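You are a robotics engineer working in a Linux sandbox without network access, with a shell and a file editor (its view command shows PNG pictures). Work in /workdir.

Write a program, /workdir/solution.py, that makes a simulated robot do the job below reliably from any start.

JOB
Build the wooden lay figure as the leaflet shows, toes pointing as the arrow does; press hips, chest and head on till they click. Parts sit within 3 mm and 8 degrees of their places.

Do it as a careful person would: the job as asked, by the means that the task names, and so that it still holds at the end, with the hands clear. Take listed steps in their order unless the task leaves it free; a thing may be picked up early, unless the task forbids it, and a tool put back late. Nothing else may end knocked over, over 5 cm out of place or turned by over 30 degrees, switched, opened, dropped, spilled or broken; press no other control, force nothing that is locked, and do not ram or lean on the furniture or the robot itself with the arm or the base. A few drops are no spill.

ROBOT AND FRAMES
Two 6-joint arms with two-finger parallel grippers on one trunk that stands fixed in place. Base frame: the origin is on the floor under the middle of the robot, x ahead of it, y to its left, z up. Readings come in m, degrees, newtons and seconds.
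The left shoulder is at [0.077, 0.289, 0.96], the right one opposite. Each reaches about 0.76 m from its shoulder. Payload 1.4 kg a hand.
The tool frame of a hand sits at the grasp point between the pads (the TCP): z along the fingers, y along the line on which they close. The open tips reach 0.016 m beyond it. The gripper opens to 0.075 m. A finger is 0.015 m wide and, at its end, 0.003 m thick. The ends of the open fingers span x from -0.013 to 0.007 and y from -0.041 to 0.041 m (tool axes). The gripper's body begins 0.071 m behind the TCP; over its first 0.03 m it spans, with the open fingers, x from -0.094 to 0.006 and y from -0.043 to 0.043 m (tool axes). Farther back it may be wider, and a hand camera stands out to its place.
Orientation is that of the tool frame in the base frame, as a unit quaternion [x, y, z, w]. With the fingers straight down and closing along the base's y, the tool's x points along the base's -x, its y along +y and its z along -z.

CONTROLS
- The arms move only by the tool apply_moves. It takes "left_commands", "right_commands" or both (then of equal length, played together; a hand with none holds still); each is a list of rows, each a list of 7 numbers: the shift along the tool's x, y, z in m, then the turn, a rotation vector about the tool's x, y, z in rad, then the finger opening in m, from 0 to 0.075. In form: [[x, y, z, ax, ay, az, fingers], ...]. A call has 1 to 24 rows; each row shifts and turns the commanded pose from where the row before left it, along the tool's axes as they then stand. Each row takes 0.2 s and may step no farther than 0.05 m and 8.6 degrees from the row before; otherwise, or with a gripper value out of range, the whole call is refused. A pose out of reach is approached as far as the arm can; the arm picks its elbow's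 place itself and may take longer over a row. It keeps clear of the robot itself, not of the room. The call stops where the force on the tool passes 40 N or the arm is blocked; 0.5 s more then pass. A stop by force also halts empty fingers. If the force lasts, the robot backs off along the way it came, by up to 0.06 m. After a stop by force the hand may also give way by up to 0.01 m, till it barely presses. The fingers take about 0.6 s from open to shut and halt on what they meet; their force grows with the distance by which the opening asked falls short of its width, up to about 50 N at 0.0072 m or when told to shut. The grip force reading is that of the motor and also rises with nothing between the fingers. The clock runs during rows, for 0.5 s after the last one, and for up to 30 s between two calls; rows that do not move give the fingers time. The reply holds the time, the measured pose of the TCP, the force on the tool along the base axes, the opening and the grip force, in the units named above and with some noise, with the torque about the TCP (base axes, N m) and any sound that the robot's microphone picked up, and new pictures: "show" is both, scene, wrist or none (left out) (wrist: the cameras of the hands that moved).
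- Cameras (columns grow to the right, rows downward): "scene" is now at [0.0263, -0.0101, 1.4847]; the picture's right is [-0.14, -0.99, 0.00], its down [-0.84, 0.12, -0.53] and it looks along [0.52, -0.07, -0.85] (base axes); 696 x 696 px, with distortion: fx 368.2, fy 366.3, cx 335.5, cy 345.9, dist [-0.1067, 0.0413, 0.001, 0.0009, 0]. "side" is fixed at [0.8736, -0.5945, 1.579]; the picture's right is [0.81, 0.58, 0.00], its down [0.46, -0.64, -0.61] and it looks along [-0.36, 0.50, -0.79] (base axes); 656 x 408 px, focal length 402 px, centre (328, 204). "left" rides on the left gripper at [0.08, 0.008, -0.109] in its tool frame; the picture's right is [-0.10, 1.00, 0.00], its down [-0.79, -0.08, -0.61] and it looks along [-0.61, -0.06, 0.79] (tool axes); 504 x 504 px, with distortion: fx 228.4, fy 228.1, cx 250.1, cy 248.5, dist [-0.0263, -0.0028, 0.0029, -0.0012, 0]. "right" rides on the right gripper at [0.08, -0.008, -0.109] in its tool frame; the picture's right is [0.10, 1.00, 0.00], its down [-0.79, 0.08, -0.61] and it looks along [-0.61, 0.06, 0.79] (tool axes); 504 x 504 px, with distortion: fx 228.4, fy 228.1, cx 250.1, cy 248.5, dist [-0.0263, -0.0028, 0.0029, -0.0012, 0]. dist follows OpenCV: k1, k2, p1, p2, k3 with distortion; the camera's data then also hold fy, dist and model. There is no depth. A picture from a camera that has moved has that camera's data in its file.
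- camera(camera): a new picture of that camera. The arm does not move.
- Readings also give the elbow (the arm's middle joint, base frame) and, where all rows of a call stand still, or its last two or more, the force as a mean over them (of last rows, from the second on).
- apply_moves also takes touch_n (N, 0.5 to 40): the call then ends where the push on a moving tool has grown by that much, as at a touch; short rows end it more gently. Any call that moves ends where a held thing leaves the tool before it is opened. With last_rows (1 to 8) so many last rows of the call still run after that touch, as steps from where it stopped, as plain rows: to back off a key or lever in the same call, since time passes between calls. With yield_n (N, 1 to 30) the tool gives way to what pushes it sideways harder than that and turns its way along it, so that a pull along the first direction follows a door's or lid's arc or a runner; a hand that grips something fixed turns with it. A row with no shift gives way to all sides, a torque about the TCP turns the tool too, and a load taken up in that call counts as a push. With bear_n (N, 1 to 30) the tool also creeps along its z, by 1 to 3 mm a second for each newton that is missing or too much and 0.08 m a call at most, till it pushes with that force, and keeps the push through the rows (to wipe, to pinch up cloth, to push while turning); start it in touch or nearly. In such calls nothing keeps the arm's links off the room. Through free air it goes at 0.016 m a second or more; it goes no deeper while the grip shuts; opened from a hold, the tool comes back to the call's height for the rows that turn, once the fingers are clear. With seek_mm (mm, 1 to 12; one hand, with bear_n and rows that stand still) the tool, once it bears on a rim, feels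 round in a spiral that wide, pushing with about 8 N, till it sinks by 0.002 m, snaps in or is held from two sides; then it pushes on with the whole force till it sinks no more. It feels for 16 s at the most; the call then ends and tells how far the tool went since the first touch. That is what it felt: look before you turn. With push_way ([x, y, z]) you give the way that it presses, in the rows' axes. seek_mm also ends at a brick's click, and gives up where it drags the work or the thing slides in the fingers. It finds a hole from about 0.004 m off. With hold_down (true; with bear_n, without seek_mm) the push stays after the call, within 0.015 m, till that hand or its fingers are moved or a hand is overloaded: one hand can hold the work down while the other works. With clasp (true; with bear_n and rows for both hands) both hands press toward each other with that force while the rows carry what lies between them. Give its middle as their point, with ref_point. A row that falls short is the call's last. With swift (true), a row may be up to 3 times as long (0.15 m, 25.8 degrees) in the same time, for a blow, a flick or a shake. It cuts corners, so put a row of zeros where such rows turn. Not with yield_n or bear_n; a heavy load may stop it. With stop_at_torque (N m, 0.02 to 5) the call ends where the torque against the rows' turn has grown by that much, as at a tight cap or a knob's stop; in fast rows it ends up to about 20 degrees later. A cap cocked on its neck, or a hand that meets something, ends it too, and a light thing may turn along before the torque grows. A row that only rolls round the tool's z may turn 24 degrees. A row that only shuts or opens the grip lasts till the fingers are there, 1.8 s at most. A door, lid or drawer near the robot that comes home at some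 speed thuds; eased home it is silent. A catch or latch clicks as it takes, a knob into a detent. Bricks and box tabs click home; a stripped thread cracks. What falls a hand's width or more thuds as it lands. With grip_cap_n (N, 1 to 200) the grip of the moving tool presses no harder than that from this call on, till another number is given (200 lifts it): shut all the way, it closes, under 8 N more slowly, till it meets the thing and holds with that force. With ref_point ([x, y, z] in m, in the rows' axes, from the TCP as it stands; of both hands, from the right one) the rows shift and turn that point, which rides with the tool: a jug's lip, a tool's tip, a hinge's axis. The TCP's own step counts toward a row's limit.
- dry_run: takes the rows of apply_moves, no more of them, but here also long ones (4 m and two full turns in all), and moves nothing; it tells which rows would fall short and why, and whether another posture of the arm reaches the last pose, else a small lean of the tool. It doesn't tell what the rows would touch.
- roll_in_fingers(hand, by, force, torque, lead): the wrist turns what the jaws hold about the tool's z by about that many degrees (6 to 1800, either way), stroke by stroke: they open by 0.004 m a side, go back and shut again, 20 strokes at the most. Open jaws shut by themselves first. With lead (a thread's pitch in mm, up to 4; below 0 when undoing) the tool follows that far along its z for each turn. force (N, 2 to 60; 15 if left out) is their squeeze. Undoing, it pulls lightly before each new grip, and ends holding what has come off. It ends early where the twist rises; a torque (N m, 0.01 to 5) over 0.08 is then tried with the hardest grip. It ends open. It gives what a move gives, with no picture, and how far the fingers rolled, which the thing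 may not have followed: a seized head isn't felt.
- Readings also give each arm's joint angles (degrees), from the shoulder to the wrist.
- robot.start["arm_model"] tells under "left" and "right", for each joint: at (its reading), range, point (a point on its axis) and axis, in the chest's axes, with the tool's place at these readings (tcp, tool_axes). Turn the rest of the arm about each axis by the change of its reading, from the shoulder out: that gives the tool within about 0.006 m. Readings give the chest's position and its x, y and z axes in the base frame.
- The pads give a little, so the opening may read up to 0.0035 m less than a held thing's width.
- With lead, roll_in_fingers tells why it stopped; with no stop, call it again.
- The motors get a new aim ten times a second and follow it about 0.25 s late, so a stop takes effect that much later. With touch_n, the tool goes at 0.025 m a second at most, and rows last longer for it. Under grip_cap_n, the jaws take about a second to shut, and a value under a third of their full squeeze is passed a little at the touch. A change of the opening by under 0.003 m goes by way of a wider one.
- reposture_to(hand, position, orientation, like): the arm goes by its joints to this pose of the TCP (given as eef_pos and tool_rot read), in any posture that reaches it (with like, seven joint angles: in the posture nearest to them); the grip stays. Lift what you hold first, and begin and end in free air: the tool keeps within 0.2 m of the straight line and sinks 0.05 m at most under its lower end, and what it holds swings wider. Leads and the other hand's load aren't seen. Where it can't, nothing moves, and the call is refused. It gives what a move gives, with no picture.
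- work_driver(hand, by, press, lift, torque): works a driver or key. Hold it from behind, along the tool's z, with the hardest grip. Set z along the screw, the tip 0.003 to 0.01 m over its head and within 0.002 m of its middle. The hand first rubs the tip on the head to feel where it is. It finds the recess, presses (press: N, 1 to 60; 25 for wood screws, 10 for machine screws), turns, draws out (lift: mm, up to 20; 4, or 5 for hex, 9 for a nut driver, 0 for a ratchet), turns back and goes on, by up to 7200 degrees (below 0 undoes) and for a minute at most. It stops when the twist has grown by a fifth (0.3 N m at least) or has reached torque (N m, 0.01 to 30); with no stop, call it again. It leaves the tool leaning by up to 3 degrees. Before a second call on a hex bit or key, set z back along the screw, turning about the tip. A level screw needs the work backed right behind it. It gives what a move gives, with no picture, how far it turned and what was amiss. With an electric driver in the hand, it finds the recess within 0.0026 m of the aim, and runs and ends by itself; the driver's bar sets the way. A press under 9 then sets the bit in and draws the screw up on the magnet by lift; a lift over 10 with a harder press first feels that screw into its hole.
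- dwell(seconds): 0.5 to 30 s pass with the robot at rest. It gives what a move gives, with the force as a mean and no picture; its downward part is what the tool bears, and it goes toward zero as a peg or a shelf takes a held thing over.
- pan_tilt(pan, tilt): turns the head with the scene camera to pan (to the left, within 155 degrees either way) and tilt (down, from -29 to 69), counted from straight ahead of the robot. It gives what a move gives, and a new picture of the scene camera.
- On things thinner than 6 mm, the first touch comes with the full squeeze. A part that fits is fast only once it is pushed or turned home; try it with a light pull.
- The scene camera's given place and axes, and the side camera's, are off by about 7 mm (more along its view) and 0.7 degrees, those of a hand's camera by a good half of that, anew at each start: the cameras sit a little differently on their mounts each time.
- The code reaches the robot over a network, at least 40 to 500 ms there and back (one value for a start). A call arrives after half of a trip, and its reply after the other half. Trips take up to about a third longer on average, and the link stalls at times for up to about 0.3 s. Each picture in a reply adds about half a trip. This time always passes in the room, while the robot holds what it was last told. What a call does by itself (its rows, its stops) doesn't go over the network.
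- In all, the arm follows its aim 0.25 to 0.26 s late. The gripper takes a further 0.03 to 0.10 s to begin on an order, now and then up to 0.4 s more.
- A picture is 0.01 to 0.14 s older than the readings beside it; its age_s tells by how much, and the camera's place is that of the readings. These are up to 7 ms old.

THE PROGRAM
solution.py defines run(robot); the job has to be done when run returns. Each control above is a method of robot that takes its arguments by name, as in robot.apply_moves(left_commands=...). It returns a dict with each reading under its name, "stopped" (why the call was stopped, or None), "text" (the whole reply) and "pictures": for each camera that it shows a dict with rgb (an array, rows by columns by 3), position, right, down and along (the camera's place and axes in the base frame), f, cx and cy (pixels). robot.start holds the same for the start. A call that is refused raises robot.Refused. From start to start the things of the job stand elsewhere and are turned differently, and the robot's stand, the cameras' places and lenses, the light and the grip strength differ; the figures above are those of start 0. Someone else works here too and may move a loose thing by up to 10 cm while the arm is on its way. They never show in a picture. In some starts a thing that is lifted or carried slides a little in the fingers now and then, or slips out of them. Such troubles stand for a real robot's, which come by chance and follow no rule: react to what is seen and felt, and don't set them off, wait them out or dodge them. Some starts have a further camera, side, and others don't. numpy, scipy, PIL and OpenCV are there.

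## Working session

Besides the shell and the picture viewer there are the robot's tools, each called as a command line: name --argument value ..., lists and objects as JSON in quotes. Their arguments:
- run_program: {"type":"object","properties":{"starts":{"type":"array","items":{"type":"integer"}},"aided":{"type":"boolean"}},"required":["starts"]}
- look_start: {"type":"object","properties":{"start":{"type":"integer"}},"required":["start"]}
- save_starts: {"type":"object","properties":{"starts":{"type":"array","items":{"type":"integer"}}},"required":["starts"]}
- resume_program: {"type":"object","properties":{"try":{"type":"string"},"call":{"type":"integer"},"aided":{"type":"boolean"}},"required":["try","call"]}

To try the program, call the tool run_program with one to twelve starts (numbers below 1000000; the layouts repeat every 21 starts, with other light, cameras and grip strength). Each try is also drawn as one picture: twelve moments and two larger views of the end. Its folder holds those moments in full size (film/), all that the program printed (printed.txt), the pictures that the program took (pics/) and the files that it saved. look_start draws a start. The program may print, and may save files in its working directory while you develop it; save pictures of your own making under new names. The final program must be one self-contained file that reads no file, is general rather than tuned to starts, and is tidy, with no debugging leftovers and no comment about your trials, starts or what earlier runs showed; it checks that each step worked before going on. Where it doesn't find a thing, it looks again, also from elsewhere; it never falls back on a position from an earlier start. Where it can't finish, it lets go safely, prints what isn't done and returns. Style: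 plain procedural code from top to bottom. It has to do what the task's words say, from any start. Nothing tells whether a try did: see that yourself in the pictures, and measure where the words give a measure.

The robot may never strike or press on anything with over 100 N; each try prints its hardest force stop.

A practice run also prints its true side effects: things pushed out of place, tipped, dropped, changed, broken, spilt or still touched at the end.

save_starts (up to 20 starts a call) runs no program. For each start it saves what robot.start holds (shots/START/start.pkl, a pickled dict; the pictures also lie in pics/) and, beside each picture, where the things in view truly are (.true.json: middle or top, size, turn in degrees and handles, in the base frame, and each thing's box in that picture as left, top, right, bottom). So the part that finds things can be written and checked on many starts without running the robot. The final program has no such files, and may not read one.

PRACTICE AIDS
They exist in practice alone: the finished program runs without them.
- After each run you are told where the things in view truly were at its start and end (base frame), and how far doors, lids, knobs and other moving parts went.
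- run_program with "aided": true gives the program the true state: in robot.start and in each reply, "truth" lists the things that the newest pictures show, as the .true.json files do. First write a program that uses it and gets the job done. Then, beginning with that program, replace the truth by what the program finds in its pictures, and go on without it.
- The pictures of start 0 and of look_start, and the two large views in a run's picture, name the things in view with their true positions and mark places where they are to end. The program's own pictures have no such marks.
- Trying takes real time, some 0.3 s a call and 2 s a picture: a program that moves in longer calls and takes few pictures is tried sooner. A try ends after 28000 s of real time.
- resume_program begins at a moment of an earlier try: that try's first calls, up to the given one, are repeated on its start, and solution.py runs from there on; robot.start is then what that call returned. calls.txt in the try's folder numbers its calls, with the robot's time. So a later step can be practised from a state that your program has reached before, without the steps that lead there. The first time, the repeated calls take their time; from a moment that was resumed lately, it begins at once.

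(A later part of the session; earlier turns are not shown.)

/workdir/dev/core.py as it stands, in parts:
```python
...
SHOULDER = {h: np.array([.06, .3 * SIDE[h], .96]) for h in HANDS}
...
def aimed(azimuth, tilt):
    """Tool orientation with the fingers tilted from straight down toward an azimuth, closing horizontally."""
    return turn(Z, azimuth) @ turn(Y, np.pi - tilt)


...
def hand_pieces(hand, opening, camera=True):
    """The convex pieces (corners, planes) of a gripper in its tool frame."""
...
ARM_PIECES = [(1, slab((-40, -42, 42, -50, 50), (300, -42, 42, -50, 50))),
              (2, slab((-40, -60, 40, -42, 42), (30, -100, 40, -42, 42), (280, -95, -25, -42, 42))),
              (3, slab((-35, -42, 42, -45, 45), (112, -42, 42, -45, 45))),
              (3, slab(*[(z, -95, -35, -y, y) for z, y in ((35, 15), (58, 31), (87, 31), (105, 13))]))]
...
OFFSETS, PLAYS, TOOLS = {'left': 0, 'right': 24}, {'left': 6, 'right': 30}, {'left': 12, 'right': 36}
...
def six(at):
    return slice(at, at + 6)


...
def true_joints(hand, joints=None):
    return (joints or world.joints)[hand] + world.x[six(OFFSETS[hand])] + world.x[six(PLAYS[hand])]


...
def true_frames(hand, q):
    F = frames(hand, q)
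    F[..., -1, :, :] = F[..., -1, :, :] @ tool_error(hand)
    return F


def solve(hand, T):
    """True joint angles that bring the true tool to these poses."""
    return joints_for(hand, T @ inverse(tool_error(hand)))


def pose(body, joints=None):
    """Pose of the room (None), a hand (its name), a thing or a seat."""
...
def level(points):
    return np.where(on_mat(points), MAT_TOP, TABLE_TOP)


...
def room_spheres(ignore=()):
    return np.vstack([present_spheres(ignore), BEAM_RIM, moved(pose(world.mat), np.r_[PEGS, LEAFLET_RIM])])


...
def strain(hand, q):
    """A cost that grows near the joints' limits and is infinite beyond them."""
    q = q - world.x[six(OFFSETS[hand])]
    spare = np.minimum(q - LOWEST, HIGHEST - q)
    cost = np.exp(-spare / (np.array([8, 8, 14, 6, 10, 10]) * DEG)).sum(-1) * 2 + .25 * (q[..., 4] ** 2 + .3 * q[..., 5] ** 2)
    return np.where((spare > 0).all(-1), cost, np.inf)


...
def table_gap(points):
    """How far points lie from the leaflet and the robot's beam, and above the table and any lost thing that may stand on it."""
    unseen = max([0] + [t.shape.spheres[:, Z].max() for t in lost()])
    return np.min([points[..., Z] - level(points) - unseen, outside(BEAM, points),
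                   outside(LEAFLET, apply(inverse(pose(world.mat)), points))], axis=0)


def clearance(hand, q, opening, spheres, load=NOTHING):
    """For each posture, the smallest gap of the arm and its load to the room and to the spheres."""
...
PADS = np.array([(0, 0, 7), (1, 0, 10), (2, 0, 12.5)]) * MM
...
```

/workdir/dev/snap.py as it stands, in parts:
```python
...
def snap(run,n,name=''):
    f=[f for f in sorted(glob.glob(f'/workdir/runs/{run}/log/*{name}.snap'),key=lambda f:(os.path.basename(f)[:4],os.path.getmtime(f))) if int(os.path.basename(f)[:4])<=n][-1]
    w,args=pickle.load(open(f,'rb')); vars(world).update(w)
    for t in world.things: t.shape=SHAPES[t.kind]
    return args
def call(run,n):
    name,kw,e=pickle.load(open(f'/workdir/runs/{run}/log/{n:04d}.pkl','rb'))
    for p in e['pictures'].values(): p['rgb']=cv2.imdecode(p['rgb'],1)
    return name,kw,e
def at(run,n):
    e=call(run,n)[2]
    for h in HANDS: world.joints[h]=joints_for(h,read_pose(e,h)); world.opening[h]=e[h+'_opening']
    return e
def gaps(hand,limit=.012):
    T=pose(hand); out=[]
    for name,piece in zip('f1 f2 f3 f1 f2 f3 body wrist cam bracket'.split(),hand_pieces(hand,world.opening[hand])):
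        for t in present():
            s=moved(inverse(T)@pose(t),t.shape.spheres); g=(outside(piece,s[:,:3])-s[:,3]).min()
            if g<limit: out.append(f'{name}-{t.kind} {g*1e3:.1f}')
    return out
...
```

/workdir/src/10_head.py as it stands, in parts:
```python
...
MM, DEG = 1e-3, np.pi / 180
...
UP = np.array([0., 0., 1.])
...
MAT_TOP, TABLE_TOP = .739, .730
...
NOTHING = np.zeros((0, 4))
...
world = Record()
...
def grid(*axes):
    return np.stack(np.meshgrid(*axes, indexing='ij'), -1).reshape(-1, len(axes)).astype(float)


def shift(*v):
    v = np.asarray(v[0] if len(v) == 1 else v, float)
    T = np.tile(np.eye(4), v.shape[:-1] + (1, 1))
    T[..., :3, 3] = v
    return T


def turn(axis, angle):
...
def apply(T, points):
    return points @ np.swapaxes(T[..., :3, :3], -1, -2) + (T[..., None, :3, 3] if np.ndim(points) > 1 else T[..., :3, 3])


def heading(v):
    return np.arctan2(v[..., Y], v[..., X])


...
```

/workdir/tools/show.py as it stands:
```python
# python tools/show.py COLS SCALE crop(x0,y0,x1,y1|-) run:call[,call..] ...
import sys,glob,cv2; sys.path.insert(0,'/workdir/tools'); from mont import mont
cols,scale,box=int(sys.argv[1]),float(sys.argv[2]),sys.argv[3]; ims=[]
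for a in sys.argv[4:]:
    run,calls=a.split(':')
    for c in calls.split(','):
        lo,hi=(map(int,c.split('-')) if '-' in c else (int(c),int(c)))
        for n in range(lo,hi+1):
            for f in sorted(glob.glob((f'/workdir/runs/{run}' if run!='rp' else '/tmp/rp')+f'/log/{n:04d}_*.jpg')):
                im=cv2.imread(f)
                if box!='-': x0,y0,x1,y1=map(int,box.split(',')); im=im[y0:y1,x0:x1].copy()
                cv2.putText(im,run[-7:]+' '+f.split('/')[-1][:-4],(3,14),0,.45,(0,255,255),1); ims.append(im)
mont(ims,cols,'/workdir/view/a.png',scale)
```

```bash
cd /workdir; cat src/30_arm.py src/60_space.py
```

```text
# ---------------------------------------------------------------------------------------------------- the arms

SHOULDER = {h: np.array([.06, .3 * SIDE[h], .96]) for h in HANDS}
LINKS = [shift(0, 0, 0), shift(.02, 0, 0), shift(0, 0, .264), shift(-.06, 0, .2449), shift(0, 0, .074), shift(0, 0, 0)]
AXES = (Z, Y, Y, Y, X, Z)
TOOL = np.array([.0439, 0, .1663])
LOWEST, HIGHEST = np.array([-140, -85, 18, -88, -88, -118]) * DEG, np.array([140, 100, 170, 88, 88, 118]) * DEG
STIFFNESS = np.array([80., 80., 80., 10., 10., 10.])
LENS = {h: np.array([.08, .008 * SIDE[h], -.109]) for h in HANDS}
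WIDEST = .075


def frames(hand, q):
    """Poses of the six joints and, last, of the tool."""
    T, out = shift(SHOULDER[hand]), []
    for j in range(6):
        T = T @ LINKS[j] @ turn(AXES[j], q[..., j])
        out.append(T)
    return np.stack(out + [T @ shift(TOOL)], -3)


def joint_twists(F):
    """For each joint, the velocity of the base frame's origin and the spin that it gives the tool."""
    spin = F[range(6), :3, AXES]
    return np.c_[np.cross(F[:6, :3, 3], spin), spin].T


def joints_for(hand, T):
    """Joint angles for tool poses; where the arm is too short, it is stretched beyond its limit."""
    wrist = T[..., :3, 3] - T[..., :3, :3] @ TOOL - SHOULDER[hand]
    swing = heading(wrist)
    M = turn(Z, -swing) @ T
    pitch = wrap(np.arctan2(M[..., 0, 2], M[..., 2, 2]) - np.pi / 2) + np.pi / 2
    upper, fore, bend = LINKS[2][Z, 3], norm(LINKS[3][:3, 3]), np.arctan2(-LINKS[3][X, 3], LINKS[3][Z, 3])
    r = norm(wrist[..., :2]) - LINKS[1][X, 3] - LINKS[4][Z, 3] * np.sin(pitch)
    z = wrist[..., Z] - LINKS[4][Z, 3] * np.cos(pitch)
    cosine = (r * r + z * z - upper ** 2 - fore ** 2) / (2 * upper * fore)
    elbow = np.arccos(np.clip(cosine, -1, 1))
    lift = np.arctan2(r, z) - np.arctan2(fore * np.sin(elbow), upper + fore * np.cos(elbow))
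    return np.stack([swing, lift, elbow + bend, pitch - lift - elbow - bend, -np.arcsin(np.clip(M[..., 1, 2], -1, 1)),
                     np.arctan2(M[..., 1, 0], M[..., 1, 1])], -1)


def aimed(azimuth, tilt):
    """Tool orientation with the fingers tilted from straight down toward an azimuth, closing horizontally."""
    return turn(Z, azimuth) @ turn(Y, np.pi - tilt)


def slab(*sections, bevels=SIX_SIDES):
    """A convex piece from sections (z, x from, x to, y from, y to) in mm; returns its corners and planes."""
    corners = np.array([(x, y, z) for z, x0, x1, y0, y1 in sections for x in (x0, x1) for y in (y0, y1)]) * MM
    return corners, facets(corners, bevels)


FINGER = [slab((16, -5.5, 5.5, 0, 3), (2, -17, 6, 0, 5.5), bevels=unit(grid([-1, 0, 1], [-1, 0, 1], [.45, 1.3]))),
          slab((2, -17, 6, 0, 5.5), (-42, -53, 6, 0, 24)),
          slab((-42, -53, 6, 0, 24), (-64, -76, 7, 0, 28), (-72, -90, 7, 0, 28))]
HAND_BODY = [slab((-66, -94, 7, -48, 48), (-102, -94, 7, -48, 48)), slab((-100, -76, -12, -32, 32), (-200, -76, -12, -32, 32))]
CAMERA = {h: [slab(*[(z, x0, x1, 8 * SIDE[h] - 14, 8 * SIDE[h] + 14) for z, x0, x1 in
                     ((-100, 84, 88), (-116, 64, 101), (-123, 66, 104), (-139, 80, 84))]),
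              slab((-104, 0, 75, -10, 10), (-128, 0, 85, -10, 10))] for h in HANDS}


def hand_pieces(hand, opening, camera=True):
    """The convex pieces (corners, planes) of a gripper in its tool frame."""
    pieces = []
    for s in (-1, 1):
        for corners, planes in FINGER:
            planes = planes * [1, s, 1, 1]
            planes[:, 3] -= planes[:, Y] * s * opening / 2
            pieces.append((corners * [1, s, 1] + [0, s * opening / 2, 0], planes))
    return pieces + HAND_BODY + (CAMERA[hand] if camera else [])


ARM_PIECES = [(1, slab((-40, -42, 42, -50, 50), (300, -42, 42, -50, 50))),
              (2, slab((-40, -60, 40, -42, 42), (30, -100, 40, -42, 42), (280, -95, -25, -42, 42))),
              (3, slab((-35, -42, 42, -45, 45), (112, -42, 42, -45, 45))),
              (3, slab(*[(z, -95, -35, -y, y) for z, y in ((35, 15), (58, 31), (87, 31), (105, 13))]))]


def arm_spheres(hand, F, opening):
    """An arm with the joint poses F as coarse spheres, from the fingers back to the shoulder."""
    side = [[(-.001, s * opening / 2, .008, .01), (-.009, s * (opening / 2 + .006), -.012, .017),
             (-.018, s * (opening / 2 + .01), -.04, .03), (-.016, s * .035, -.078, .035), (-.07, s * .035, -.078, .035)]
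            for s in (-1, 1)]
    local = [(6, np.vstack(side)), (6, chain(LENS[hand] + [.007, 0, -.01], (0, 0, -.11), .022, .03)),
             (6, chain((-.044, 0, -.1), (-.044, 0, -.16), .04, .04)), (3, np.array([(0, 0, .074, .055), (-.065, 0, .07, .044), (0, 0, 0, .055)])),
             (2, chain((-.06, 0, .245), (-.03, 0, .02), .055, .05)), (1, chain((0, 0, .264), (0, 0, 0), .06, .06))]
    return np.concatenate([moved(F[..., i, :, :], spheres) for i, spheres in local], -2)


# ---------------------------------------------------------------------------------------------------- free space

PEGS = np.array([(x, y, 3, 3) for x, y in [(-95, 340), (-175, 340), (-95, 210), (-175, 210), (-167, -332)]
                 + [(-67, -140 - 50 * i) for i in range(6)]]) * MM
LEAFLET_RIM = np.vstack([chain(LEAFLET[0][a], LEAFLET[0][b], .006, .012) for a, b in ((0, 4), (4, 5), (5, 1))])
BEAM, POST = slab((740, -200, 165, -415, 415), (905, -200, 165, -415, 415)), slab((900, -60, 60, -60, 60), (1550, -60, 60, -60, 60))
BEAM_RIM = chain((.157, -.22, .897), (.157, .22, .897), .011, .015)
ARM_GAP, TRAVEL_GAP, LEAST_GAP = .025, .02, .003
ATTEMPTS = [(TRAVEL_GAP, .2, 0, 9), (TRAVEL_GAP, .15, 25, .2), (.015, .1, 40, .22), (.01, .03, 60, .25), (.006, 0, 90, .3)]
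HOME = {h: joints_for(h, shift(SHOULDER[h]) @ turn(Z, SIDE[h] * 35 * DEG) @ shift(.25, 0, .14) @ aimed(0, 45 * DEG)) for h in HANDS}


def room_spheres(ignore=()):
    return np.vstack([present_spheres(ignore), BEAM_RIM, moved(pose(world.mat), np.r_[PEGS, LEAFLET_RIM])])


def arm_at(hand, q, opening):
    """An arm at one or more postures, as spheres that include the gap that the other arm has to keep."""
    return arm_spheres(hand, true_frames(hand, q), opening).reshape(-1, 4) + [0, 0, 0, ARM_GAP]


def strain(hand, q):
    """A cost that grows near the joints' limits and is infinite beyond them."""
    q = q - world.x[six(OFFSETS[hand])]
    spare = np.minimum(q - LOWEST, HIGHEST - q)
    cost = np.exp(-spare / (np.array([8, 8, 14, 6, 10, 10]) * DEG)).sum(-1) * 2 + .25 * (q[..., 4] ** 2 + .3 * q[..., 5] ** 2)
    return np.where((spare > 0).all(-1), cost, np.inf)


def outside(piece, points):
    planes = piece[1].astype(np.float32)
    return (planes[:, :3] @ points.reshape(-1, 3).T.astype(np.float32) + planes[:, 3:]).max(0).reshape(points.shape[:-1])


def table_gap(points):
    """How far points lie from the leaflet and the robot's beam, and above the table and any lost thing that may stand on it."""
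    unseen = max([0] + [t.shape.spheres[:, Z].max() for t in lost()])
    return np.min([points[..., Z] - level(points) - unseen, outside(BEAM, points),
                   outside(LEAFLET, apply(inverse(pose(world.mat)), points))], axis=0)


def clearance(hand, q, opening, spheres, load=NOTHING):
    """For each posture, the smallest gap of the arm and its load to the room and to the spheres."""
    if len(q) > 300:
        return np.concatenate([clearance(hand, some, opening, spheres, load) for some in np.array_split(q, 2)])
    F = true_frames(hand, q)
    cargo = moved(F[:, -1], load)
    coarse = np.concatenate([arm_spheres(hand, F, opening)[:, :-8], cargo], 1)
    gap = (norm(coarse[..., :3] - SHOULDER[hand]) - coarse[..., 3]).min(1) - .08
    for piece, leeway in (POST, 0), (BEAM, .015):
        gap = np.minimum(gap, (outside(piece, coarse[..., :3]) - coarse[..., 3]).min(1) + leeway)
    gap = np.minimum(gap, (table_gap(cargo[..., :3]) - cargo[..., 3]).min(1, initial=.05))
    for link, pieces in [(6, hand_pieces(hand, opening))] + [(i, [piece]) for i, piece in ARM_PIECES]:
        corners = np.vstack([c for c, _ in pieces])
        allowance = np.where((link == 6) & (corners[:, Z] > 0), 3.5 * MM, -4 * MM) + (link == 1)
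        gap = np.minimum(gap, (table_gap(apply(F[:, link], corners)) + allowance).min(1))
        corners = np.r_[corners, load[:, :3]] if link == 6 else corners
        middle, half = (corners.max(0) + corners.min(0)) / 2, np.ptp(corners, axis=0) / 2
        centres = apply(F[:, link], middle)
        squares = np.square(centres).sum(1)[:, None] - 2 * centres @ spheres[:, :3].T + np.square(spheres[:, :3]).sum(1)
        n, m = np.nonzero(squares < np.square(norm(half) + spheres[:, 3] + .03))
        local = np.einsum('ni,nij->nj', spheres[m, :3] - F[n, link, :3, 3], F[n, link, :3, :3])
        near = (abs(local - middle) - half).max(1, initial=-1) < spheres[m, 3] + .04
        n, local, radii = n[near], local[near], spheres[m[near], 3]
        gaps = [(planes[:, :3] @ local.T + planes[:, 3:]).max(0) for _, planes in pieces]
        gaps += [norm(local - s[:3]) - s[3] for s in load if link == 6]
        np.minimum.at(gap, n, np.min(gaps, axis=0) - radii)
    return gap


def sweep_length(a, b):
    """Roughly how far the farthest part of an arm travels between postures."""
    return norm((a - b) * [.55, .55, .45, .25, .19, .13])


def by_ways(hand, ends, count):
    """Postures that a way between two others may pass through: some regular ones and so many at random."""
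    tools = true_frames(hand, ends)[:, -1]
    inward = unit((SHOULDER[hand] - tools[:, :3, 3]) * [1, 1, 0])
    poses = [shift(UP * up + inward * back) @ tools @ shift(0, 0, -out)
             for up, back, out in grid([0, .05, .12, .2], [0, .1, .2], [0, .06])[1:]]
    poses += [shift(SHOULDER[hand]) @ turn(Z, swing * DEG) @ shift(r, 0, z) @ aimed(0, 45 * DEG)[None]
              for swing, r, z in grid(np.arange(-75, 76, 15), [.26, .38], [-.03, .08, .2])]
    steps = (world.random.normal(size=(count, 6)) + np.r_[UP, 0, 0, 0]) * spread(90, 20) * np.linspace(.2, 1, count)[:, None]
    poses += [[nudged(tool, step) for tool in tools] for step in steps]
    vias = np.vstack([solve(hand, np.vstack(poses)), HOME[hand]])
    return vias[np.isfinite(strain(hand, vias))]


def shortest_way(lengths, passable):
    """The shortest way from node 0 to node 1, trying out only the edges that it would use; None if there is none."""
    checked = set()
    for _ in range(300):
        total, before = dijkstra(lengths, indices=0, return_predecessors=True)
        if not np.isfinite(total[1]):
            break
        path = [1]
        while path[0]:
            path.insert(0, before[path[0]])
        for a, b in [edge for edge in zip(path, path[1:]) if edge not in checked]:
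            if not passable(a, b):
                lengths[a, b] = lengths[b, a] = np.inf
                break
            checked.add((a, b))
        else:
            return path[1:]


def route(hand, goal, opening):
    """Postures by which the arm reaches the goal, as clear of everything as may be."""
    thing, other = held(hand), OTHER[hand]
    load = moved(inverse(pose(hand)) @ pose(thing), thing.shape.spheres) if thing else NOTHING
    spheres = np.vstack([room_spheres([thing]), arm_at(other, true_joints(other), world.opening[other])])
    ends = np.array([true_joints(hand), goal])
    end_gaps = clearance(hand, ends, opening, spheres, load)

    def clear(q):
        wanted = np.minimum((end_gaps + growth * sweep_length(q[:, None], ends)).min(1) - 2 * MM, gap)
        return clearance(hand, q, opening, spheres, load) > wanted

    def passable(a, b):
        return clear(np.linspace(nodes[a], nodes[b], int(sweep_length(nodes[a], nodes[b]) / .012) + 2)).all()
    for gap, growth, count, longest in ATTEMPTS:
        vias = by_ways(hand, ends, count)
        nodes = np.r_[ends, vias[clear(vias)]]
        off_mat = ~on_mat(true_frames(hand, nodes)[:, -1, :3, 3]) * (.3 if thing else 0)
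        lengths = sweep_length(nodes[:, None], nodes)
        path = shortest_way(np.where(lengths < longest, lengths + .05 + off_mat + off_mat[:, None], np.inf), passable)
        if path:
            return nodes[path]
    raise NoWay(f'the {hand} arm has no free way')
```

```bash
cd /workdir; cat dev/snap.py; cat dev/ks.py; ls runs/032_start37/log/*.snap | tail -12
```

```text
import sys,glob,pickle,os; sys.path.insert(0,'/workdir/dev')
import full; from full import *
full._D.save=False
def snap(run,n,name=''):
    f=[f for f in sorted(glob.glob(f'/workdir/runs/{run}/log/*{name}.snap'),key=lambda f:(os.path.basename(f)[:4],os.path.getmtime(f))) if int(os.path.basename(f)[:4])<=n][-1]
    w,args=pickle.load(open(f,'rb')); vars(world).update(w)
    for t in world.things: t.shape=SHAPES[t.kind]
    return args
def call(run,n):
    name,kw,e=pickle.load(open(f'/workdir/runs/{run}/log/{n:04d}.pkl','rb'))
    for p in e['pictures'].values(): p['rgb']=cv2.imdecode(p['rgb'],1)
    return name,kw,e
def at(run,n):
    e=call(run,n)[2]
    for h in HANDS: world.joints[h]=joints_for(h,read_pose(e,h)); world.opening[h]=e[h+'_opening']
    return e
def gaps(hand,limit=.012):
    T=pose(hand); out=[]
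    for name,piece in zip('f1 f2 f3 f1 f2 f3 body wrist cam bracket'.split(),hand_pieces(hand,world.opening[hand])):
        for t in present():
            s=moved(inverse(T)@pose(t),t.shape.spheres); g=(outside(piece,s[:,:3])-s[:,3]).min()
            if g<limit: out.append(f'{name}-{t.kind} {g*1e3:.1f}')
    return out
if __name__=='__main__':
    run,hand,a,b=sys.argv[1],sys.argv[2],int(sys.argv[3]),int(sys.argv[4]); snap(run,a)
    for n in range(a,b+1): at(run,n); print(n,gaps(hand))
# kinematic dry run of the whole job on surveyed layouts
import sys,time; sys.path.insert(0,'/workdir/dev')
from r2 import *
F=full; F._D.save=False; S=Record(width=0,t=0,log=[],on=None)
def send(rows,**o):
    S.t+=.8+.2*len(next(iter(rows.values())))
    for h in rows:
        q=joints_for(h,world.sent[h]); assert np.isfinite(q).all(); world.joints[h]=q+USUAL_SAG; world.opening[h]=world.grip[h] or S.width
    return world.reply
def look(*c): S.t+=1.2; return []
F.send=send; F.look=look; F.refit=lambda *a:[]; F.support=lambda *a:(99,1); F.take_command=lambda h:None; F.take_stock=lambda thorough:F.go_home(*HANDS)
_c=F.command; F.command=lambda h,q,push=None:_c(h,q,np.zeros(3))
_g=F.glide
def glide(h,t,learn=0.,push=None,pace=1.):
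    if push is not None and norm(push)>5 and open_joints()>0: world.sounds.append('snap')
    return _g(h,t,learn,push,pace)
F.glide=glide
_gr=F.grip
def grip(t,m,*d): S.width=m.width; return _gr(t,m,*d)
F.grip=grip
def trace(*a):
    if a[0]=='pick': x=a[2].split(); S.log.append(f"{a[1].split('@')[0][:4]}:{x[0][0]}{float(x[2]):.0f}"+'R'*('REST' in a[2]))
    elif a[0]=='drag': S.log.append('DRAG'+a[1][:22])
    elif a[0]=='press with': S.log.append(f'P{a[1][0]}{a[2][2]:.0f}')
    elif a[0]=='stand to': S.log.append(str(a[1][:2]))
    elif a[0]=='CAUGHT':
        S.log.append(f'!!{a[1]}')
        if len([x for x in S.log if x[:2]=='!!'])>=int(os.environ.get('E',2)): raise SystemExit
    elif a[0]=='SETBACK' and 'v' in sys.argv: S.log.append(f'!{a[1]}')
    if 'v' in sys.argv: print(*a)
F.trace=trace; F.print=lambda *a:None
def snapload(run):
    import glob
    if run.startswith('011'): return load(run)
    f=sorted(glob.glob(f'/workdir/runs/{run}/log/*place_stand.snap'))[0]; w,_=pickle.load(open(f,'rb')); vars(world).update(w)
    for t in world.things: t.shape=SHAPES[t.kind]
    world.sag={h:USUAL_SAG for h in HANDS}
def start(run):
    snapload(run); world.stand=world.things[0]; world.steps=leaflet_steps(); world.sounds=[]; world.pops=0; world.surveyed=True; world.reviews=[]
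    for t in world.things: t.step=None; t.doubted=False; t.failures=[]; t.removals=0
    world.robot=Fake; world.reply={'left_contact_force':0,'right_contact_force':0}; world.grip={h:WIDEST for h in HANDS}; world.push={h:np.zeros(3) for h in HANDS}
    world.joints={h:HOME[h].copy() for h in HANDS}; world.aim=dict(world.joints); world.sent={h:frames(h,HOME[h])[-1] for h in HANDS}; world.opening=dict(world.grip); S.log=[]; S.t=0
if __name__=='__main__':
    for s in [a for a in sys.argv[1:] if a!='v']:
        run=[r for r in ['026_start'+s,'028_start'+s,'011_start'+s] if os.path.exists('/workdir/runs/'+r+'/log')][0]; start(run); t0=time.time()
        try: F.work()
        except SystemExit: pickle.dump({k:v for k,v in vars(world).items() if k not in('robot','reply')},open(f'/tmp/ks_{s}.pkl','wb'))
        print(s,f'cpu {time.time()-t0:.0f} sim {S.t:.0f}',sum(st.thing is not None for st in world.steps),' '.join(S.log),flush=True)
runs/032_start37/log/0690_recover.snap
runs/032_start37/log/0690_take_stock.snap
runs/032_start37/log/0693_add_part.snap
runs/032_start37/log/0693_make_room.snap
runs/032_start37/log/0693_recover.snap
runs/032_start37/log/0693_take_stock.snap
runs/032_start37/log/0725_add_part.snap
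runs/032_start37/log/0725_make_room.snap
runs/032_start37/log/0725_recover.snap
runs/032_start37/log/0726_take_stock.snap
runs/032_start37/log/0729_add_part.snap
runs/032_start37/log/0729_make_room.snap
```

```bash
mkdir -p /tmp/rp/log; cd /tmp/rp; export OMP_NUM_THREADS=1; cat > /tmp/reach.py <<'EOF'
import sys; sys.path.insert(0,'/workdir/dev')
from snap import *
for run,n,zs in ('032_start37',729,(.031,.036)),('032_start40',507,(.007,)):
    thing,=snap(run,n,'make_room'); p=pose(thing)[:3,3]; print(thing.kind,p, world.x[six(OFFSETS['right'])]/DEG)
    sph=np.vstack([room_spheres([thing])])
    for z in zs:
      for tilt in range(40,91,5):
        T=shift(p+UP*z)@aimed(heading(p-SHOULDER['right']),tilt*DEG)@shift(-PADS[2]); q=solve('right',T[None])
        print(z,tilt,(q[0]-world.x[six(OFFSETS['right'])])/DEG,strain('right',q),clearance('right',q,.047,sph)*1e3,clearance('right',q,.047,NOTHING)*1e3)
e=call('032_start37',0)[2]
for j in e['arm_model']['right']['joints'] if 'joints' in e['arm_model']['right'] else [e['arm_model']['right']]: print(j)
EOF
python /tmp/reach.py
```

```text
head [ 0.81 -0.2   0.74] [ 1.73 -0.49  0.71 -2.5   1.57 -1.83]
0.031 40 [ 6.24 87.39 13.06 41.96 -1.22  1.85] [inf] [14.63] [24.62]
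0.031 45 [ 6.24 88.45 13.06 35.9  -1.22  1.85] [inf] [13.07] [26.97]
0.031 50 [ 6.24 89.74 13.06 29.6  -1.22  1.85] [inf] [11.13] [28.83]
0.031 55 [ 6.24 91.28 13.06 23.07 -1.23  1.85] [inf] [8.8] [20.06]
0.031 60 [ 6.24 93.05 13.06 16.3  -1.23  1.85] [inf] [6.06] [6.43]
0.031 65 [ 6.24 95.04 13.06  9.31 -1.23  1.85] [inf] [-7.76] [-7.76]
0.031 70 [ 6.24 93.29 21.12 -2.   -1.23  1.85] [2.47] [-22.55] [-22.55]
0.031 75 [  6.24  89.17  34.39 -16.15  -1.23   1.86] [1.14] [-36.5] [-36.5]
0.031 80 [  6.24  89.11  39.6  -26.3   -1.23   1.86] [0.94] [-49.97] [-49.97]
0.031 85 [  6.24  90.76  41.43 -34.78  -1.23   1.86] [1.01] [-62.85] [-62.85]
0.031 90 [  6.24  93.76  40.52 -41.87  -1.23   1.86] [1.32] [-75.05] [-75.05]
0.036 40 [ 6.24 86.92 13.06 42.43 -1.22  1.85] [inf] [15.31] [28.86]
0.036 45 [ 6.24 87.96 13.06 36.39 -1.22  1.85] [inf] [13.79] [31.35]
0.036 50 [ 6.24 89.24 13.06 30.11 -1.22  1.85] [inf] [11.89] [33.36]
0.036 55 [ 6.24 90.76 13.06 23.59 -1.23  1.85] [inf] [9.6] [24.73]
0.036 60 [ 6.24 92.51 13.06 16.83 -1.23  1.85] [inf] [6.89] [11.22]
0.036 65 [ 6.24 94.49 13.06  9.85 -1.23  1.85] [inf] [-2.87] [-2.87]
0.036 70 [ 6.24 91.95 22.74 -2.28 -1.23  1.85] [2.16] [-17.55] [-17.55]
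0.036 75 [  6.24  88.17  35.29 -16.06  -1.23   1.86] [1.04] [-31.5] [-31.5]
0.036 80 [  6.24  88.09  40.53 -26.21  -1.23   1.86] [0.85] [-44.97] [-44.97]
0.036 85 [  6.24  89.68  42.5  -34.77  -1.23   1.86] [0.9] [-57.85] [-57.85]
0.036 90 [  6.24  92.58  41.82 -41.99  -1.23   1.86] [1.16] [-70.05] [-70.05]
waist [ 0.73 -0.1   0.74] [0.56 0.13 0.16 0.41 0.35 0.27]
0.007 40 [16.19 89.13 13.6  36.02 -0.94 -0.39] [inf] [-2.13] [5.07]
0.007 45 [16.19 90.41 13.6  29.75 -0.95 -0.38] [inf] [3.36] [5.68]
0.007 50 [16.18 90.7  16.16 21.89 -0.96 -0.37] [inf] [5.54] [5.54]
0.007 55 [16.18 79.92 41.95  1.89 -0.97 -0.36] [0.52] [-4.42] [-4.42]
0.007 60 [ 16.18  76.91  52.36 -10.52  -0.99  -0.35] [0.28] [-18.52] [-18.52]
0.007 65 [ 16.17  75.86  59.27 -21.36  -0.99  -0.34] [0.2] [-32.45] [-32.45]
0.007 70 [ 16.17  76.08  63.97 -31.29  -1.    -0.33] [0.18] [-46.54] [-46.54]
0.007 75 [ 16.17  77.31  66.92 -40.47  -1.01  -0.32] [0.18] [-60.48] [-60.48]
0.007 80 [ 16.17  79.4   68.31 -48.95  -1.02  -0.3 ] [0.21] [-73.95] [-73.95]
0.007 85 [ 16.16  82.24  68.22 -56.7   -1.02  -0.29] [0.28] [-86.83] [-86.83]
0.007 90 [ 16.16  85.76  66.65 -63.65  -1.02  -0.27] [0.43] [-99.03] [-99.03]
{'at': [19.04, 17.84, 0.0, 88.33, 74.09, 89.78, 18.99], 'range': [[-148.0, 173.0], [-88.0, 118.0], [0.0, 0.0], [2.0, 175.0], [-88.0, 88.0], [2.0, 178.0], [-118.0, 118.0]], 'point': [[0.06, -0.3, -0.0409], [0.0789, -0.2935, 0.0], [0.0789, -0.2935, 0.0], [0.1553, -0.2671, 0.2513], [0.3936, -0.1849, 0.2407], [0.4306, -0.1721, 0.1665], [0.3931, -0.1849, 0.1314]], 'axis': [[0.0, 0.0, 1.0], [-0.3262, 0.9453, 0.0], [0.0, 0.0, 0.0], [-0.3262, 0.9453, 0.0], [-0.3262, 0.9453, 0.0], [-0.9453, -0.3262, 0.0045], [-0.0055, 0.0021, -1.0]], 'slides': [False, False, False, False, False, False, False], 'tcp': [0.3484, -0.1847,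 0.0007], 'tool_axes': [[-1.0, -0.0008, 0.0055], [-0.0008, 1.0, 0.0021], [-0.0055, 0.0021, -1.0]]}
```

```bash
cd /tmp/rp; export OMP_NUM_THREADS=1; cat > /tmp/reach.py <<'EOF'
import sys; sys.path.insert(0,'/workdir/dev')
from snap import *
thing,=snap('032_start37',729,'make_room'); 
world.x[six(OFFSETS['right'])]=0; print(world.x[six(TOOLS['right'])]); world.x[six(TOOLS['right'])]=0; world.x[six(PLAYS['right'])]=0
for kind,z,w in ('head',.031,.027),('head',.037,.027),('waist',.007,.026),('knee',.007,.017),('hand',.016,.014),('shin',.033,.017):
  for roll in 0,15,30,45,60:
    best=(0,)
    for r in np.arange(.64,.80,.002):
        p=SHOULDER['right']+[r,0,0]; p[2]=MAT_TOP
        az,tilt,sg=grid(np.arange(-40,41,10)*DEG,np.arange(40,91,1)*DEG,[-1,1]).T
        T=shift(p+UP*z)@turn(Z,az)@turn(X,sg*roll*DEG)@aimed(0,tilt)@shift(-PADS[2]); q=solve('right',T)
        ok=np.isfinite(strain('right',q))
        if not ok.any(): break
        g=clearance('right',q[ok],w+.014,NOTHING+0)
        if (g>.003).any(): k=g.argmax(); best=(round(r,3),az[ok][k]/DEG,round(tilt[ok][k]/DEG),sg[ok][k])
    print(kind,z,roll,best)
EOF
python /tmp/reach.py; cat /tmp/rp/b.py 2>/dev/null | head -30
```

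```text
[-0.    0.   -0.   -0.01 -0.   -0.  ]
head 0.031 0 (0.73, 10.0, 61, -1.0)
head 0.031 15 (0.738, 20.0, 62, -1.0)
head 0.031 30 (0.75, 29.999999999999996, 63, -1.0)
head 0.031 45 (0.764, 29.999999999999996, 65, -1.0)
head 0.031 60 (0.768, 40.0, 57, -1.0)
head 0.037 0 (0.738, 0.0, 63, -1.0)
head 0.037 15 (0.742, 20.0, 64, -1.0)
head 0.037 30 (0.754, 29.999999999999996, 66, -1.0)
head 0.037 45 (0.766, 29.999999999999996, 67, -1.0)
head 0.037 60 (0.77, 40.0, 59, -1.0)
waist 0.007 0 (0.706, 10.0, 53, -1.0)
waist 0.007 15 (0.72, 20.0, 55, -1.0)
waist 0.007 30 (0.732, 29.999999999999996, 54, -1.0)
waist 0.007 45 (0,)
waist 0.007 60 (0,)
knee 0.007 0 (0.706, 10.0, 53, -1.0)
knee 0.007 15 (0.72, 20.0, 55, -1.0)
knee 0.007 30 (0.732, 29.999999999999996, 53, -1.0)
knee 0.007 45 (0,)
knee 0.007 60 (0,)
hand 0.016 0 (0.716, 0.0, 55, -1.0)
hand 0.016 15 (0.726, 20.0, 57, -1.0)
hand 0.016 30 (0.74, 29.999999999999996, 57, -1.0)
hand 0.016 45 (0.754, 40.0, 56, -1.0)
hand 0.016 60 (0,)
shin 0.033 0 (0.734, 0.0, 61, -1.0)
shin 0.033 15 (0.738, 20.0, 62, -1.0)
shin 0.033 30 (0.752, 29.999999999999996, 64, -1.0)
shin 0.033 45 (0.764, 29.999999999999996, 65, -1.0)
shin 0.033 60 (0.768, 40.0, 57, -1.0)
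import sys; sys.path.insert(0,'/workdir/dev')
from snap import *
import glob,os
W=520;ims=[]
for d in sorted(glob.glob('/workdir/runs/02[68]_start*'),key=lambda d:int(d.split('start')[1])):
    run=os.path.basename(d)
    try: snap(run,70,'place_stand')
    except Exception as e: print(run,e); continue
    im=np.full((330,480,3),255,np.uint8)
    P=lambda p:(int(240-p[1]*400),int(330-(p[0]-.1)*400))
    M=pose(world.mat)
    c=[apply(M,np.array([a*.275,b*.42,0])) for a,b in((1,1),(1,-1),(-1,-1),(-1,1))]
    cv2.polylines(im,[np.array([P(p) for p in c])],True,(0,150,0))
    for s in moved(M,np.r_[PEGS,LEAFLET_RIM]): cv2.circle(im,P(s),2,(255,0,0),-1)
    for t in present():
        for s in moved(pose(t),t.shape.spheres): cv2.circle(im,P(s),int(s[3]*400)+1,(0,0,200) if t.kind!='stand' else (90,90,90),-1)
        cv2.putText(im,t.kind[:4],P(pose(t)[:3,3]),0,.35,(0,0,0))
    cv2.circle(im,P((.42,0)),25,(255,0,255),1)
    for h in HANDS: cv2.circle(im,P(SHOULDER[h]),280,(200,200,200),1)
    cv2.line(im,P((.165,.4)),P((.165,-.4)),(0,0,0))
    cv2.putText(im,run,(5,15),0,.5,(0,0,0)); ims.append(im)
while len(ims)%4: ims.append(ims[0]*0)
cv2.imwrite('/workdir/view/a.png',np.vstack([np.hstack(ims[i:i+4]) for i in range(0,len(ims),4)]))
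```

```bash
cd /workdir; cat dev/calls.py; cd /tmp/rp; export OMP_NUM_THREADS=1; python /workdir/dev/calls.py 032_start23 left 456 464; python /workdir/dev/calls.py 032_start23 left 206 214; cd /workdir; python tools/show.py 3 0.6 - 032_start23:204-211,454-462,528-536
```

```text
import sys,pickle,numpy as np
from scipy.spatial.transform import Rotation as R
np.set_printoptions(precision=1,suppress=True,linewidth=200)
run,a,b=sys.argv[1],int(sys.argv[2]),int(sys.argv[3]); prev={}
for n in range(a-1,b+1):
    name,kw,e=pickle.load(open(f'/workdir/runs/{run}/log/{n:04d}.pkl','rb'))
    for h in 'left','right':
        p,r=np.array(e[h+'_eef_pos']),R.from_quat(e[h+'_tool_rot'])
        if h+'_commands' in kw and n>=a:
            rows=np.array(kw[h+'_commands']); q=prev[h][1]; d=np.zeros(3); q0=q
            for row in rows: d+=q.apply(row[:3]); q=q*R.from_rotvec(row[3:6])
            print(n,h[0],len(rows),'cmd',d*1e3,np.degrees((q*q0.inv()).as_rotvec()),'got',(p-prev[h][0])*1e3,np.degrees((r*q0.inv()).as_rotvec()),'F',e[h+'_contact_force'],'T',e[h+'_ft_torque'],'op',round(e[h+'_opening']*1e3,1),e.get('heard') or '')
        prev[h]=p,rTraceback (most recent call last):
  File "/workdir/dev/calls.py", line 4, in <module>
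    run,a,b=sys.argv[1],int(sys.argv[2]),int(sys.argv[3]); prev={}
                        ~~~^^^^^^^^^^^^^
ValueError: invalid literal for int() with base 10: 'left'
Traceback (most recent call last):
  File "/workdir/dev/calls.py", line 4, in <module>
    run,a,b=sys.argv[1],int(sys.argv[2]),int(sys.argv[3]); prev={}
                        ~~~^^^^^^^^^^^^^
ValueError: invalid literal for int() with base 10: 'left'
```

View /workdir/view/a.png

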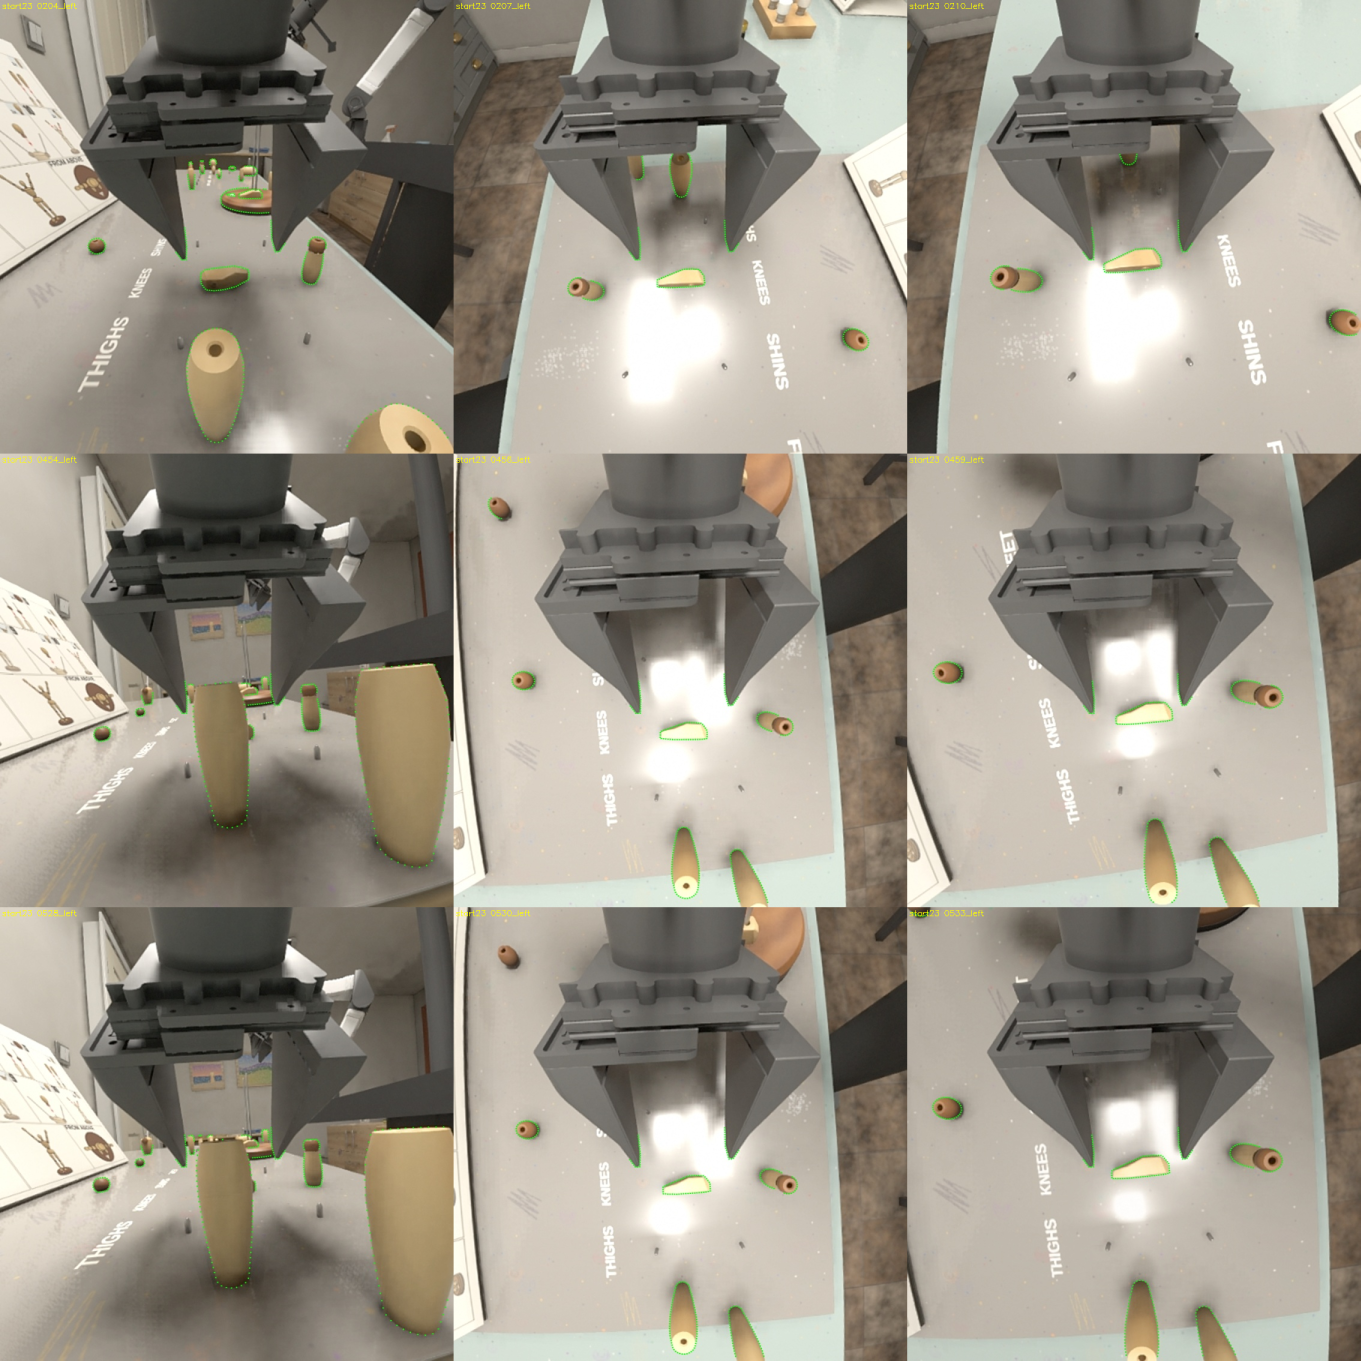

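```bash
cd /tmp/rp; export OMP_NUM_THREADS=1; python /workdir/dev/calls.py 032_start23 459 464; python /workdir/dev/calls.py 032_start23 210 214; cat > /tmp/tg.py <<'EOF'
import sys; sys.path.insert(0,'/workdir/dev')
from snap import *
def report(run,hand,calls,sn):
    snap(run,sn)
    for n in calls:
        at(run,n); q=true_joints(hand); F=true_frames(hand,q)
        out=[]
        for name,piece in zip('f1 f2 f3 F1 F2 F3 body wrist cam bracket'.split(),hand_pieces(hand,world.opening[hand])):
            P=apply(F[6],piece[0]); g=P[:,2]-level(P); out.append(f'{name} {g.min()*1e3:.0f}')
        for i,piece in ARM_PIECES:
            P=apply(F[i],piece[0]); out.append(f'L{i} {(P[:,2]-level(P)).min()*1e3:.0f}/{table_gap(P).min()*1e3:.0f}')
        print(n,q/DEG,'tilt',round(np.degrees(np.arccos(-F[6][2,2]))),F[6][2,:3],*out, gaps(hand,.008))
if __name__=='__main__':
    report(sys.argv[1],sys.argv[2],range(int(sys.argv[3]),int(sys.argv[4])+1),int(sys.argv[4]))
EOF
python /tmp/tg.py 032_start23 left 459 463;  python /tmp/tg.py 032_start23 left 210 214; python /tmp/tg.py 032_start23 left 533 537
```

```text
459 l 1 cmd [0. 0. 0.] [0. 0. 0.] got [ 0.1 -0.2  0.2] [ 0.1 -0.1 -0. ] F [0.6, -0.4, 1.2] T [-0.16, 0.13, 0.04] op 61.7 
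460 l 11 cmd [ -1.2  11.3 -12.3] [3.1 2.2 0.1] got [ 1.6  1.1 -0.8] [ 1.3  1.7 -0.4] F [-2.4, -0.9, 7.1] T [-0.76, 0.41, 0.19] op 61.7 
461 l 9 cmd [-1.9  6.9 -8.9] [1.1 0.2 0.3] got [ 0.3  0.5 -1.1] [ 0.2  0.  -0.1] F [-2.7, -3.2, 10.1] T [-1.1, 0.64, 0.27] op 61.7 
462 l 9 cmd [-2.8  6.7 -8.1] [1.1 0.4 0.4] got [ 0.9  0.1 -0.4] [ 0.1  0.1 -0.1] F [-1.1, -5.7, 13.8] T [-1.54, 0.95, 0.4] op 61.5 
463 l 8 cmd [-1.3  5.3 -3.4] [ 0.5 -0.3  0.5] got [ 0.   0.7 -0.3] [ 0.1 -0.1  0.1] F [0.8, -9.6, 14.4] T [-1.72, 1.13, 0.56] op 61.5 
464 l 22 cmd [-207.3  234.8  353.3] [-63.5 -86.7  99.2] got [-3.9 23.3  2.1] [-2.1 -1.2  5.5] F [-0.1, 0.3, -0.3] T [0.02, -0.01, 0.0] op 61.6 
210 l 1 cmd [0. 0. 0.] [0. 0. 0.] got [0. 0. 0.] [0. 0. 0.] F [-0.1, -0.2, 0.4] T [0.02, 0.02, -0.03] op 62.3 
211 l 10 cmd [ -4.7  -6.3 -13.8] [-1.1  0.5 -0.1] got [ -3.1  -6.6 -10.6] [-1.1  0.7  0.6] F [1.9, 0.1, 4.5] T [0.58, -0.01, 0.05] op 62.3 
212 l 6 cmd [-0.2  0.4 -2.4] [ 0.  -0.3 -0.4] got [ 0.   0.8 -0.4] [ 0.1 -0.8 -0.2] F [-2.3, 0.0, 3.9] T [0.39, 0.01, 0.08] op 62.5 
213 l 5 cmd [-0.3 -0.2 -2. ] [-0.1  0.2 -0.2] got [1.4 0.4 0.4] [-0.1 -0.3 -0.3] F [1.9, 0.9, 4.8] T [0.51, 0.03, 0.08] op 62.5 
214 l 6 cmd [-1.6 -0.6 -2.6] [-0.   0.5 -0. ] got [ 0.8  0.  -0.7] [-0.  -0.  -0.2] F [-0.7, 0.7, 4.8] T [0.42, 0.02, 0.07] op 62.5 
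459 [-29.64  66.06  70.35  59.31 -40.2   60.69] tilt 43 [ 0.68  0.07 -0.73] f1 10 f2 13 f3 16 F1 15 F2 17 F3 22 body 10 wrist 48 cam 156 bracket 104 L1 175/0 L2 143/113 L3 73/73 L3 65/65 ['wrist-stand 6.3']
460 [-29.53  67.83  67.6   62.04 -40.66  61.22] tilt 44 [ 0.69  0.04 -0.72] f1 11 f2 13 f3 15 F1 13 F2 15 F3 18 body 8 wrist 46 cam 155 bracket 102 L1 176/1 L2 139/105 L3 69/69 L3 60/60 ['wrist-stand 5.7']
461 [-29.5   68.07  67.51  61.95 -40.84  61.3 ] tilt 44 [ 0.69  0.04 -0.72] f1 10 f2 12 f3 14 F1 12 F2 14 F3 17 body 7 wrist 44 cam 154 bracket 101 L1 176/1 L2 137/104 L3 67/67 L3 58/58 ['wrist-stand 5.7']
462 [-29.44  68.32  67.13  62.1  -40.89  61.51] tilt 44 [ 0.7   0.03 -0.72] f1 10 f2 12 f3 13 F1 12 F2 14 F3 16 body 6 wrist 44 cam 154 bracket 100 L1 176/1 L2 137/103 L3 67/67 L3 57/57 ['f1-foot 7.7', 'wrist-stand 5.4']
463 [-29.38  68.35  67.2   61.99 -40.99  61.39] tilt 44 [ 0.7   0.04 -0.72] f1 9 f2 11 f3 13 F1 12 F2 14 F3 16 body 6 wrist 43 cam 153 bracket 100 L1 176/1 L2 136/103 L3 66/66 L3 57/57 ['f1-foot 7.3', 'wrist-stand 5.7']
210 [  6.41  54.29  79.32  53.23  18.08 -80.86] tilt 20 [ 0.33  0.07 -0.94] f1 14 f2 23 f3 51 F1 19 F2 28 F3 57 body 61 wrist 100 cam 155 bracket 130 L1 173/-2 L2 200/159 L3 133/133 L3 134/134 []
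211 [  5.95  55.36  80.48  51.47  19.13 -81.86] tilt 21 [ 0.35  0.08 -0.93] f1 3 f2 12 f3 39 F1 8 F2 17 F3 46 body 48 wrist 87 cam 145 bracket 119 L1 173/-2 L2 188/156 L3 121/121 L3 121/121 ['body-thigh 3.5', 'body-thigh 1.7']
212 [  6.05  54.9   81.43  50.3   19.12 -81.55] tilt 21 [ 0.35  0.07 -0.94] f1 3 f2 12 f3 39 F1 7 F2 17 F3 45 body 48 wrist 87 cam 144 bracket 119 L1 173/-2 L2 188/157 L3 121/121 L3 122/122 ['body-thigh 3.4', 'body-thigh 0.5']
213 [  6.11  55.06  81.04  50.37  19.21 -81.18] tilt 21 [ 0.35  0.06 -0.94] f1 4 f2 12 f3 40 F1 8 F2 17 F3 45 body 49 wrist 88 cam 145 bracket 119 L1 173/-2 L2 188/157 L3 121/121 L3 122/122 ['body-thigh 3.9', 'body-thigh -0.1']
214 [  6.09  55.35  80.64  50.5   19.2  -81.03] tilt 21 [ 0.35  0.06 -0.94] f1 3 f2 12 f3 39 F1 7 F2 16 F3 45 body 48 wrist 87 cam 144 bracket 119 L1 173/-2 L2 187/156 L3 121/121 L3 122/122 ['body-thigh 3.3', 'body-thigh -0.5']
533 [-28.4   67.61  65.6   63.54 -36.45  56.68] tilt 40 [ 0.64  0.07 -0.77] f1 8 f2 11 f3 20 F1 13 F2 16 F3 26 body 13 wrist 52 cam 155 bracket 105 L1 176/1 L2 148/106 L3 78/78 L3 70/70 []
534 [-27.21  68.36  65.18  63.63 -36.49  57.88] tilt 40 [ 0.64  0.05 -0.76] f1 5 f2 8 f3 16 F1 8 F2 11 F3 21 body 10 wrist 48 cam 152 bracket 101 L1 176/1 L2 144/107 L3 74/74 L3 65/65 ['f1-foot 7.5']
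535 [-27.11  68.44  65.1   63.63 -36.27  57.93] tilt 40 [ 0.64  0.05 -0.77] f1 4 f2 7 f3 16 F1 7 F2 11 F3 21 body 10 wrist 48 cam 151 bracket 101 L1 176/1 L2 143/107 L3 73/73 L3 64/64 ['f1-foot 7.6']
536 [-27.1   68.48  65.04  63.67 -36.24  57.86] tilt 40 [ 0.64  0.05 -0.77] f1 4 f2 7 f3 16 F1 7 F2 11 F3 21 body 9 wrist 48 cam 151 bracket 101 L1 176/1 L2 143/107 L3 73/73 L3 64/64 ['f1-foot 7.6']
537 [-27.09  68.39  65.25  63.41 -36.22  57.91] tilt 40 [ 0.64  0.05 -0.77] f1 4 f2 7 f3 16 F1 7 F2 10 F3 21 body 9 wrist 48 cam 151 bracket 100 L1 176/1 L2 143/107 L3 73/73 L3 64/64 ['f1-foot 7.6']
```

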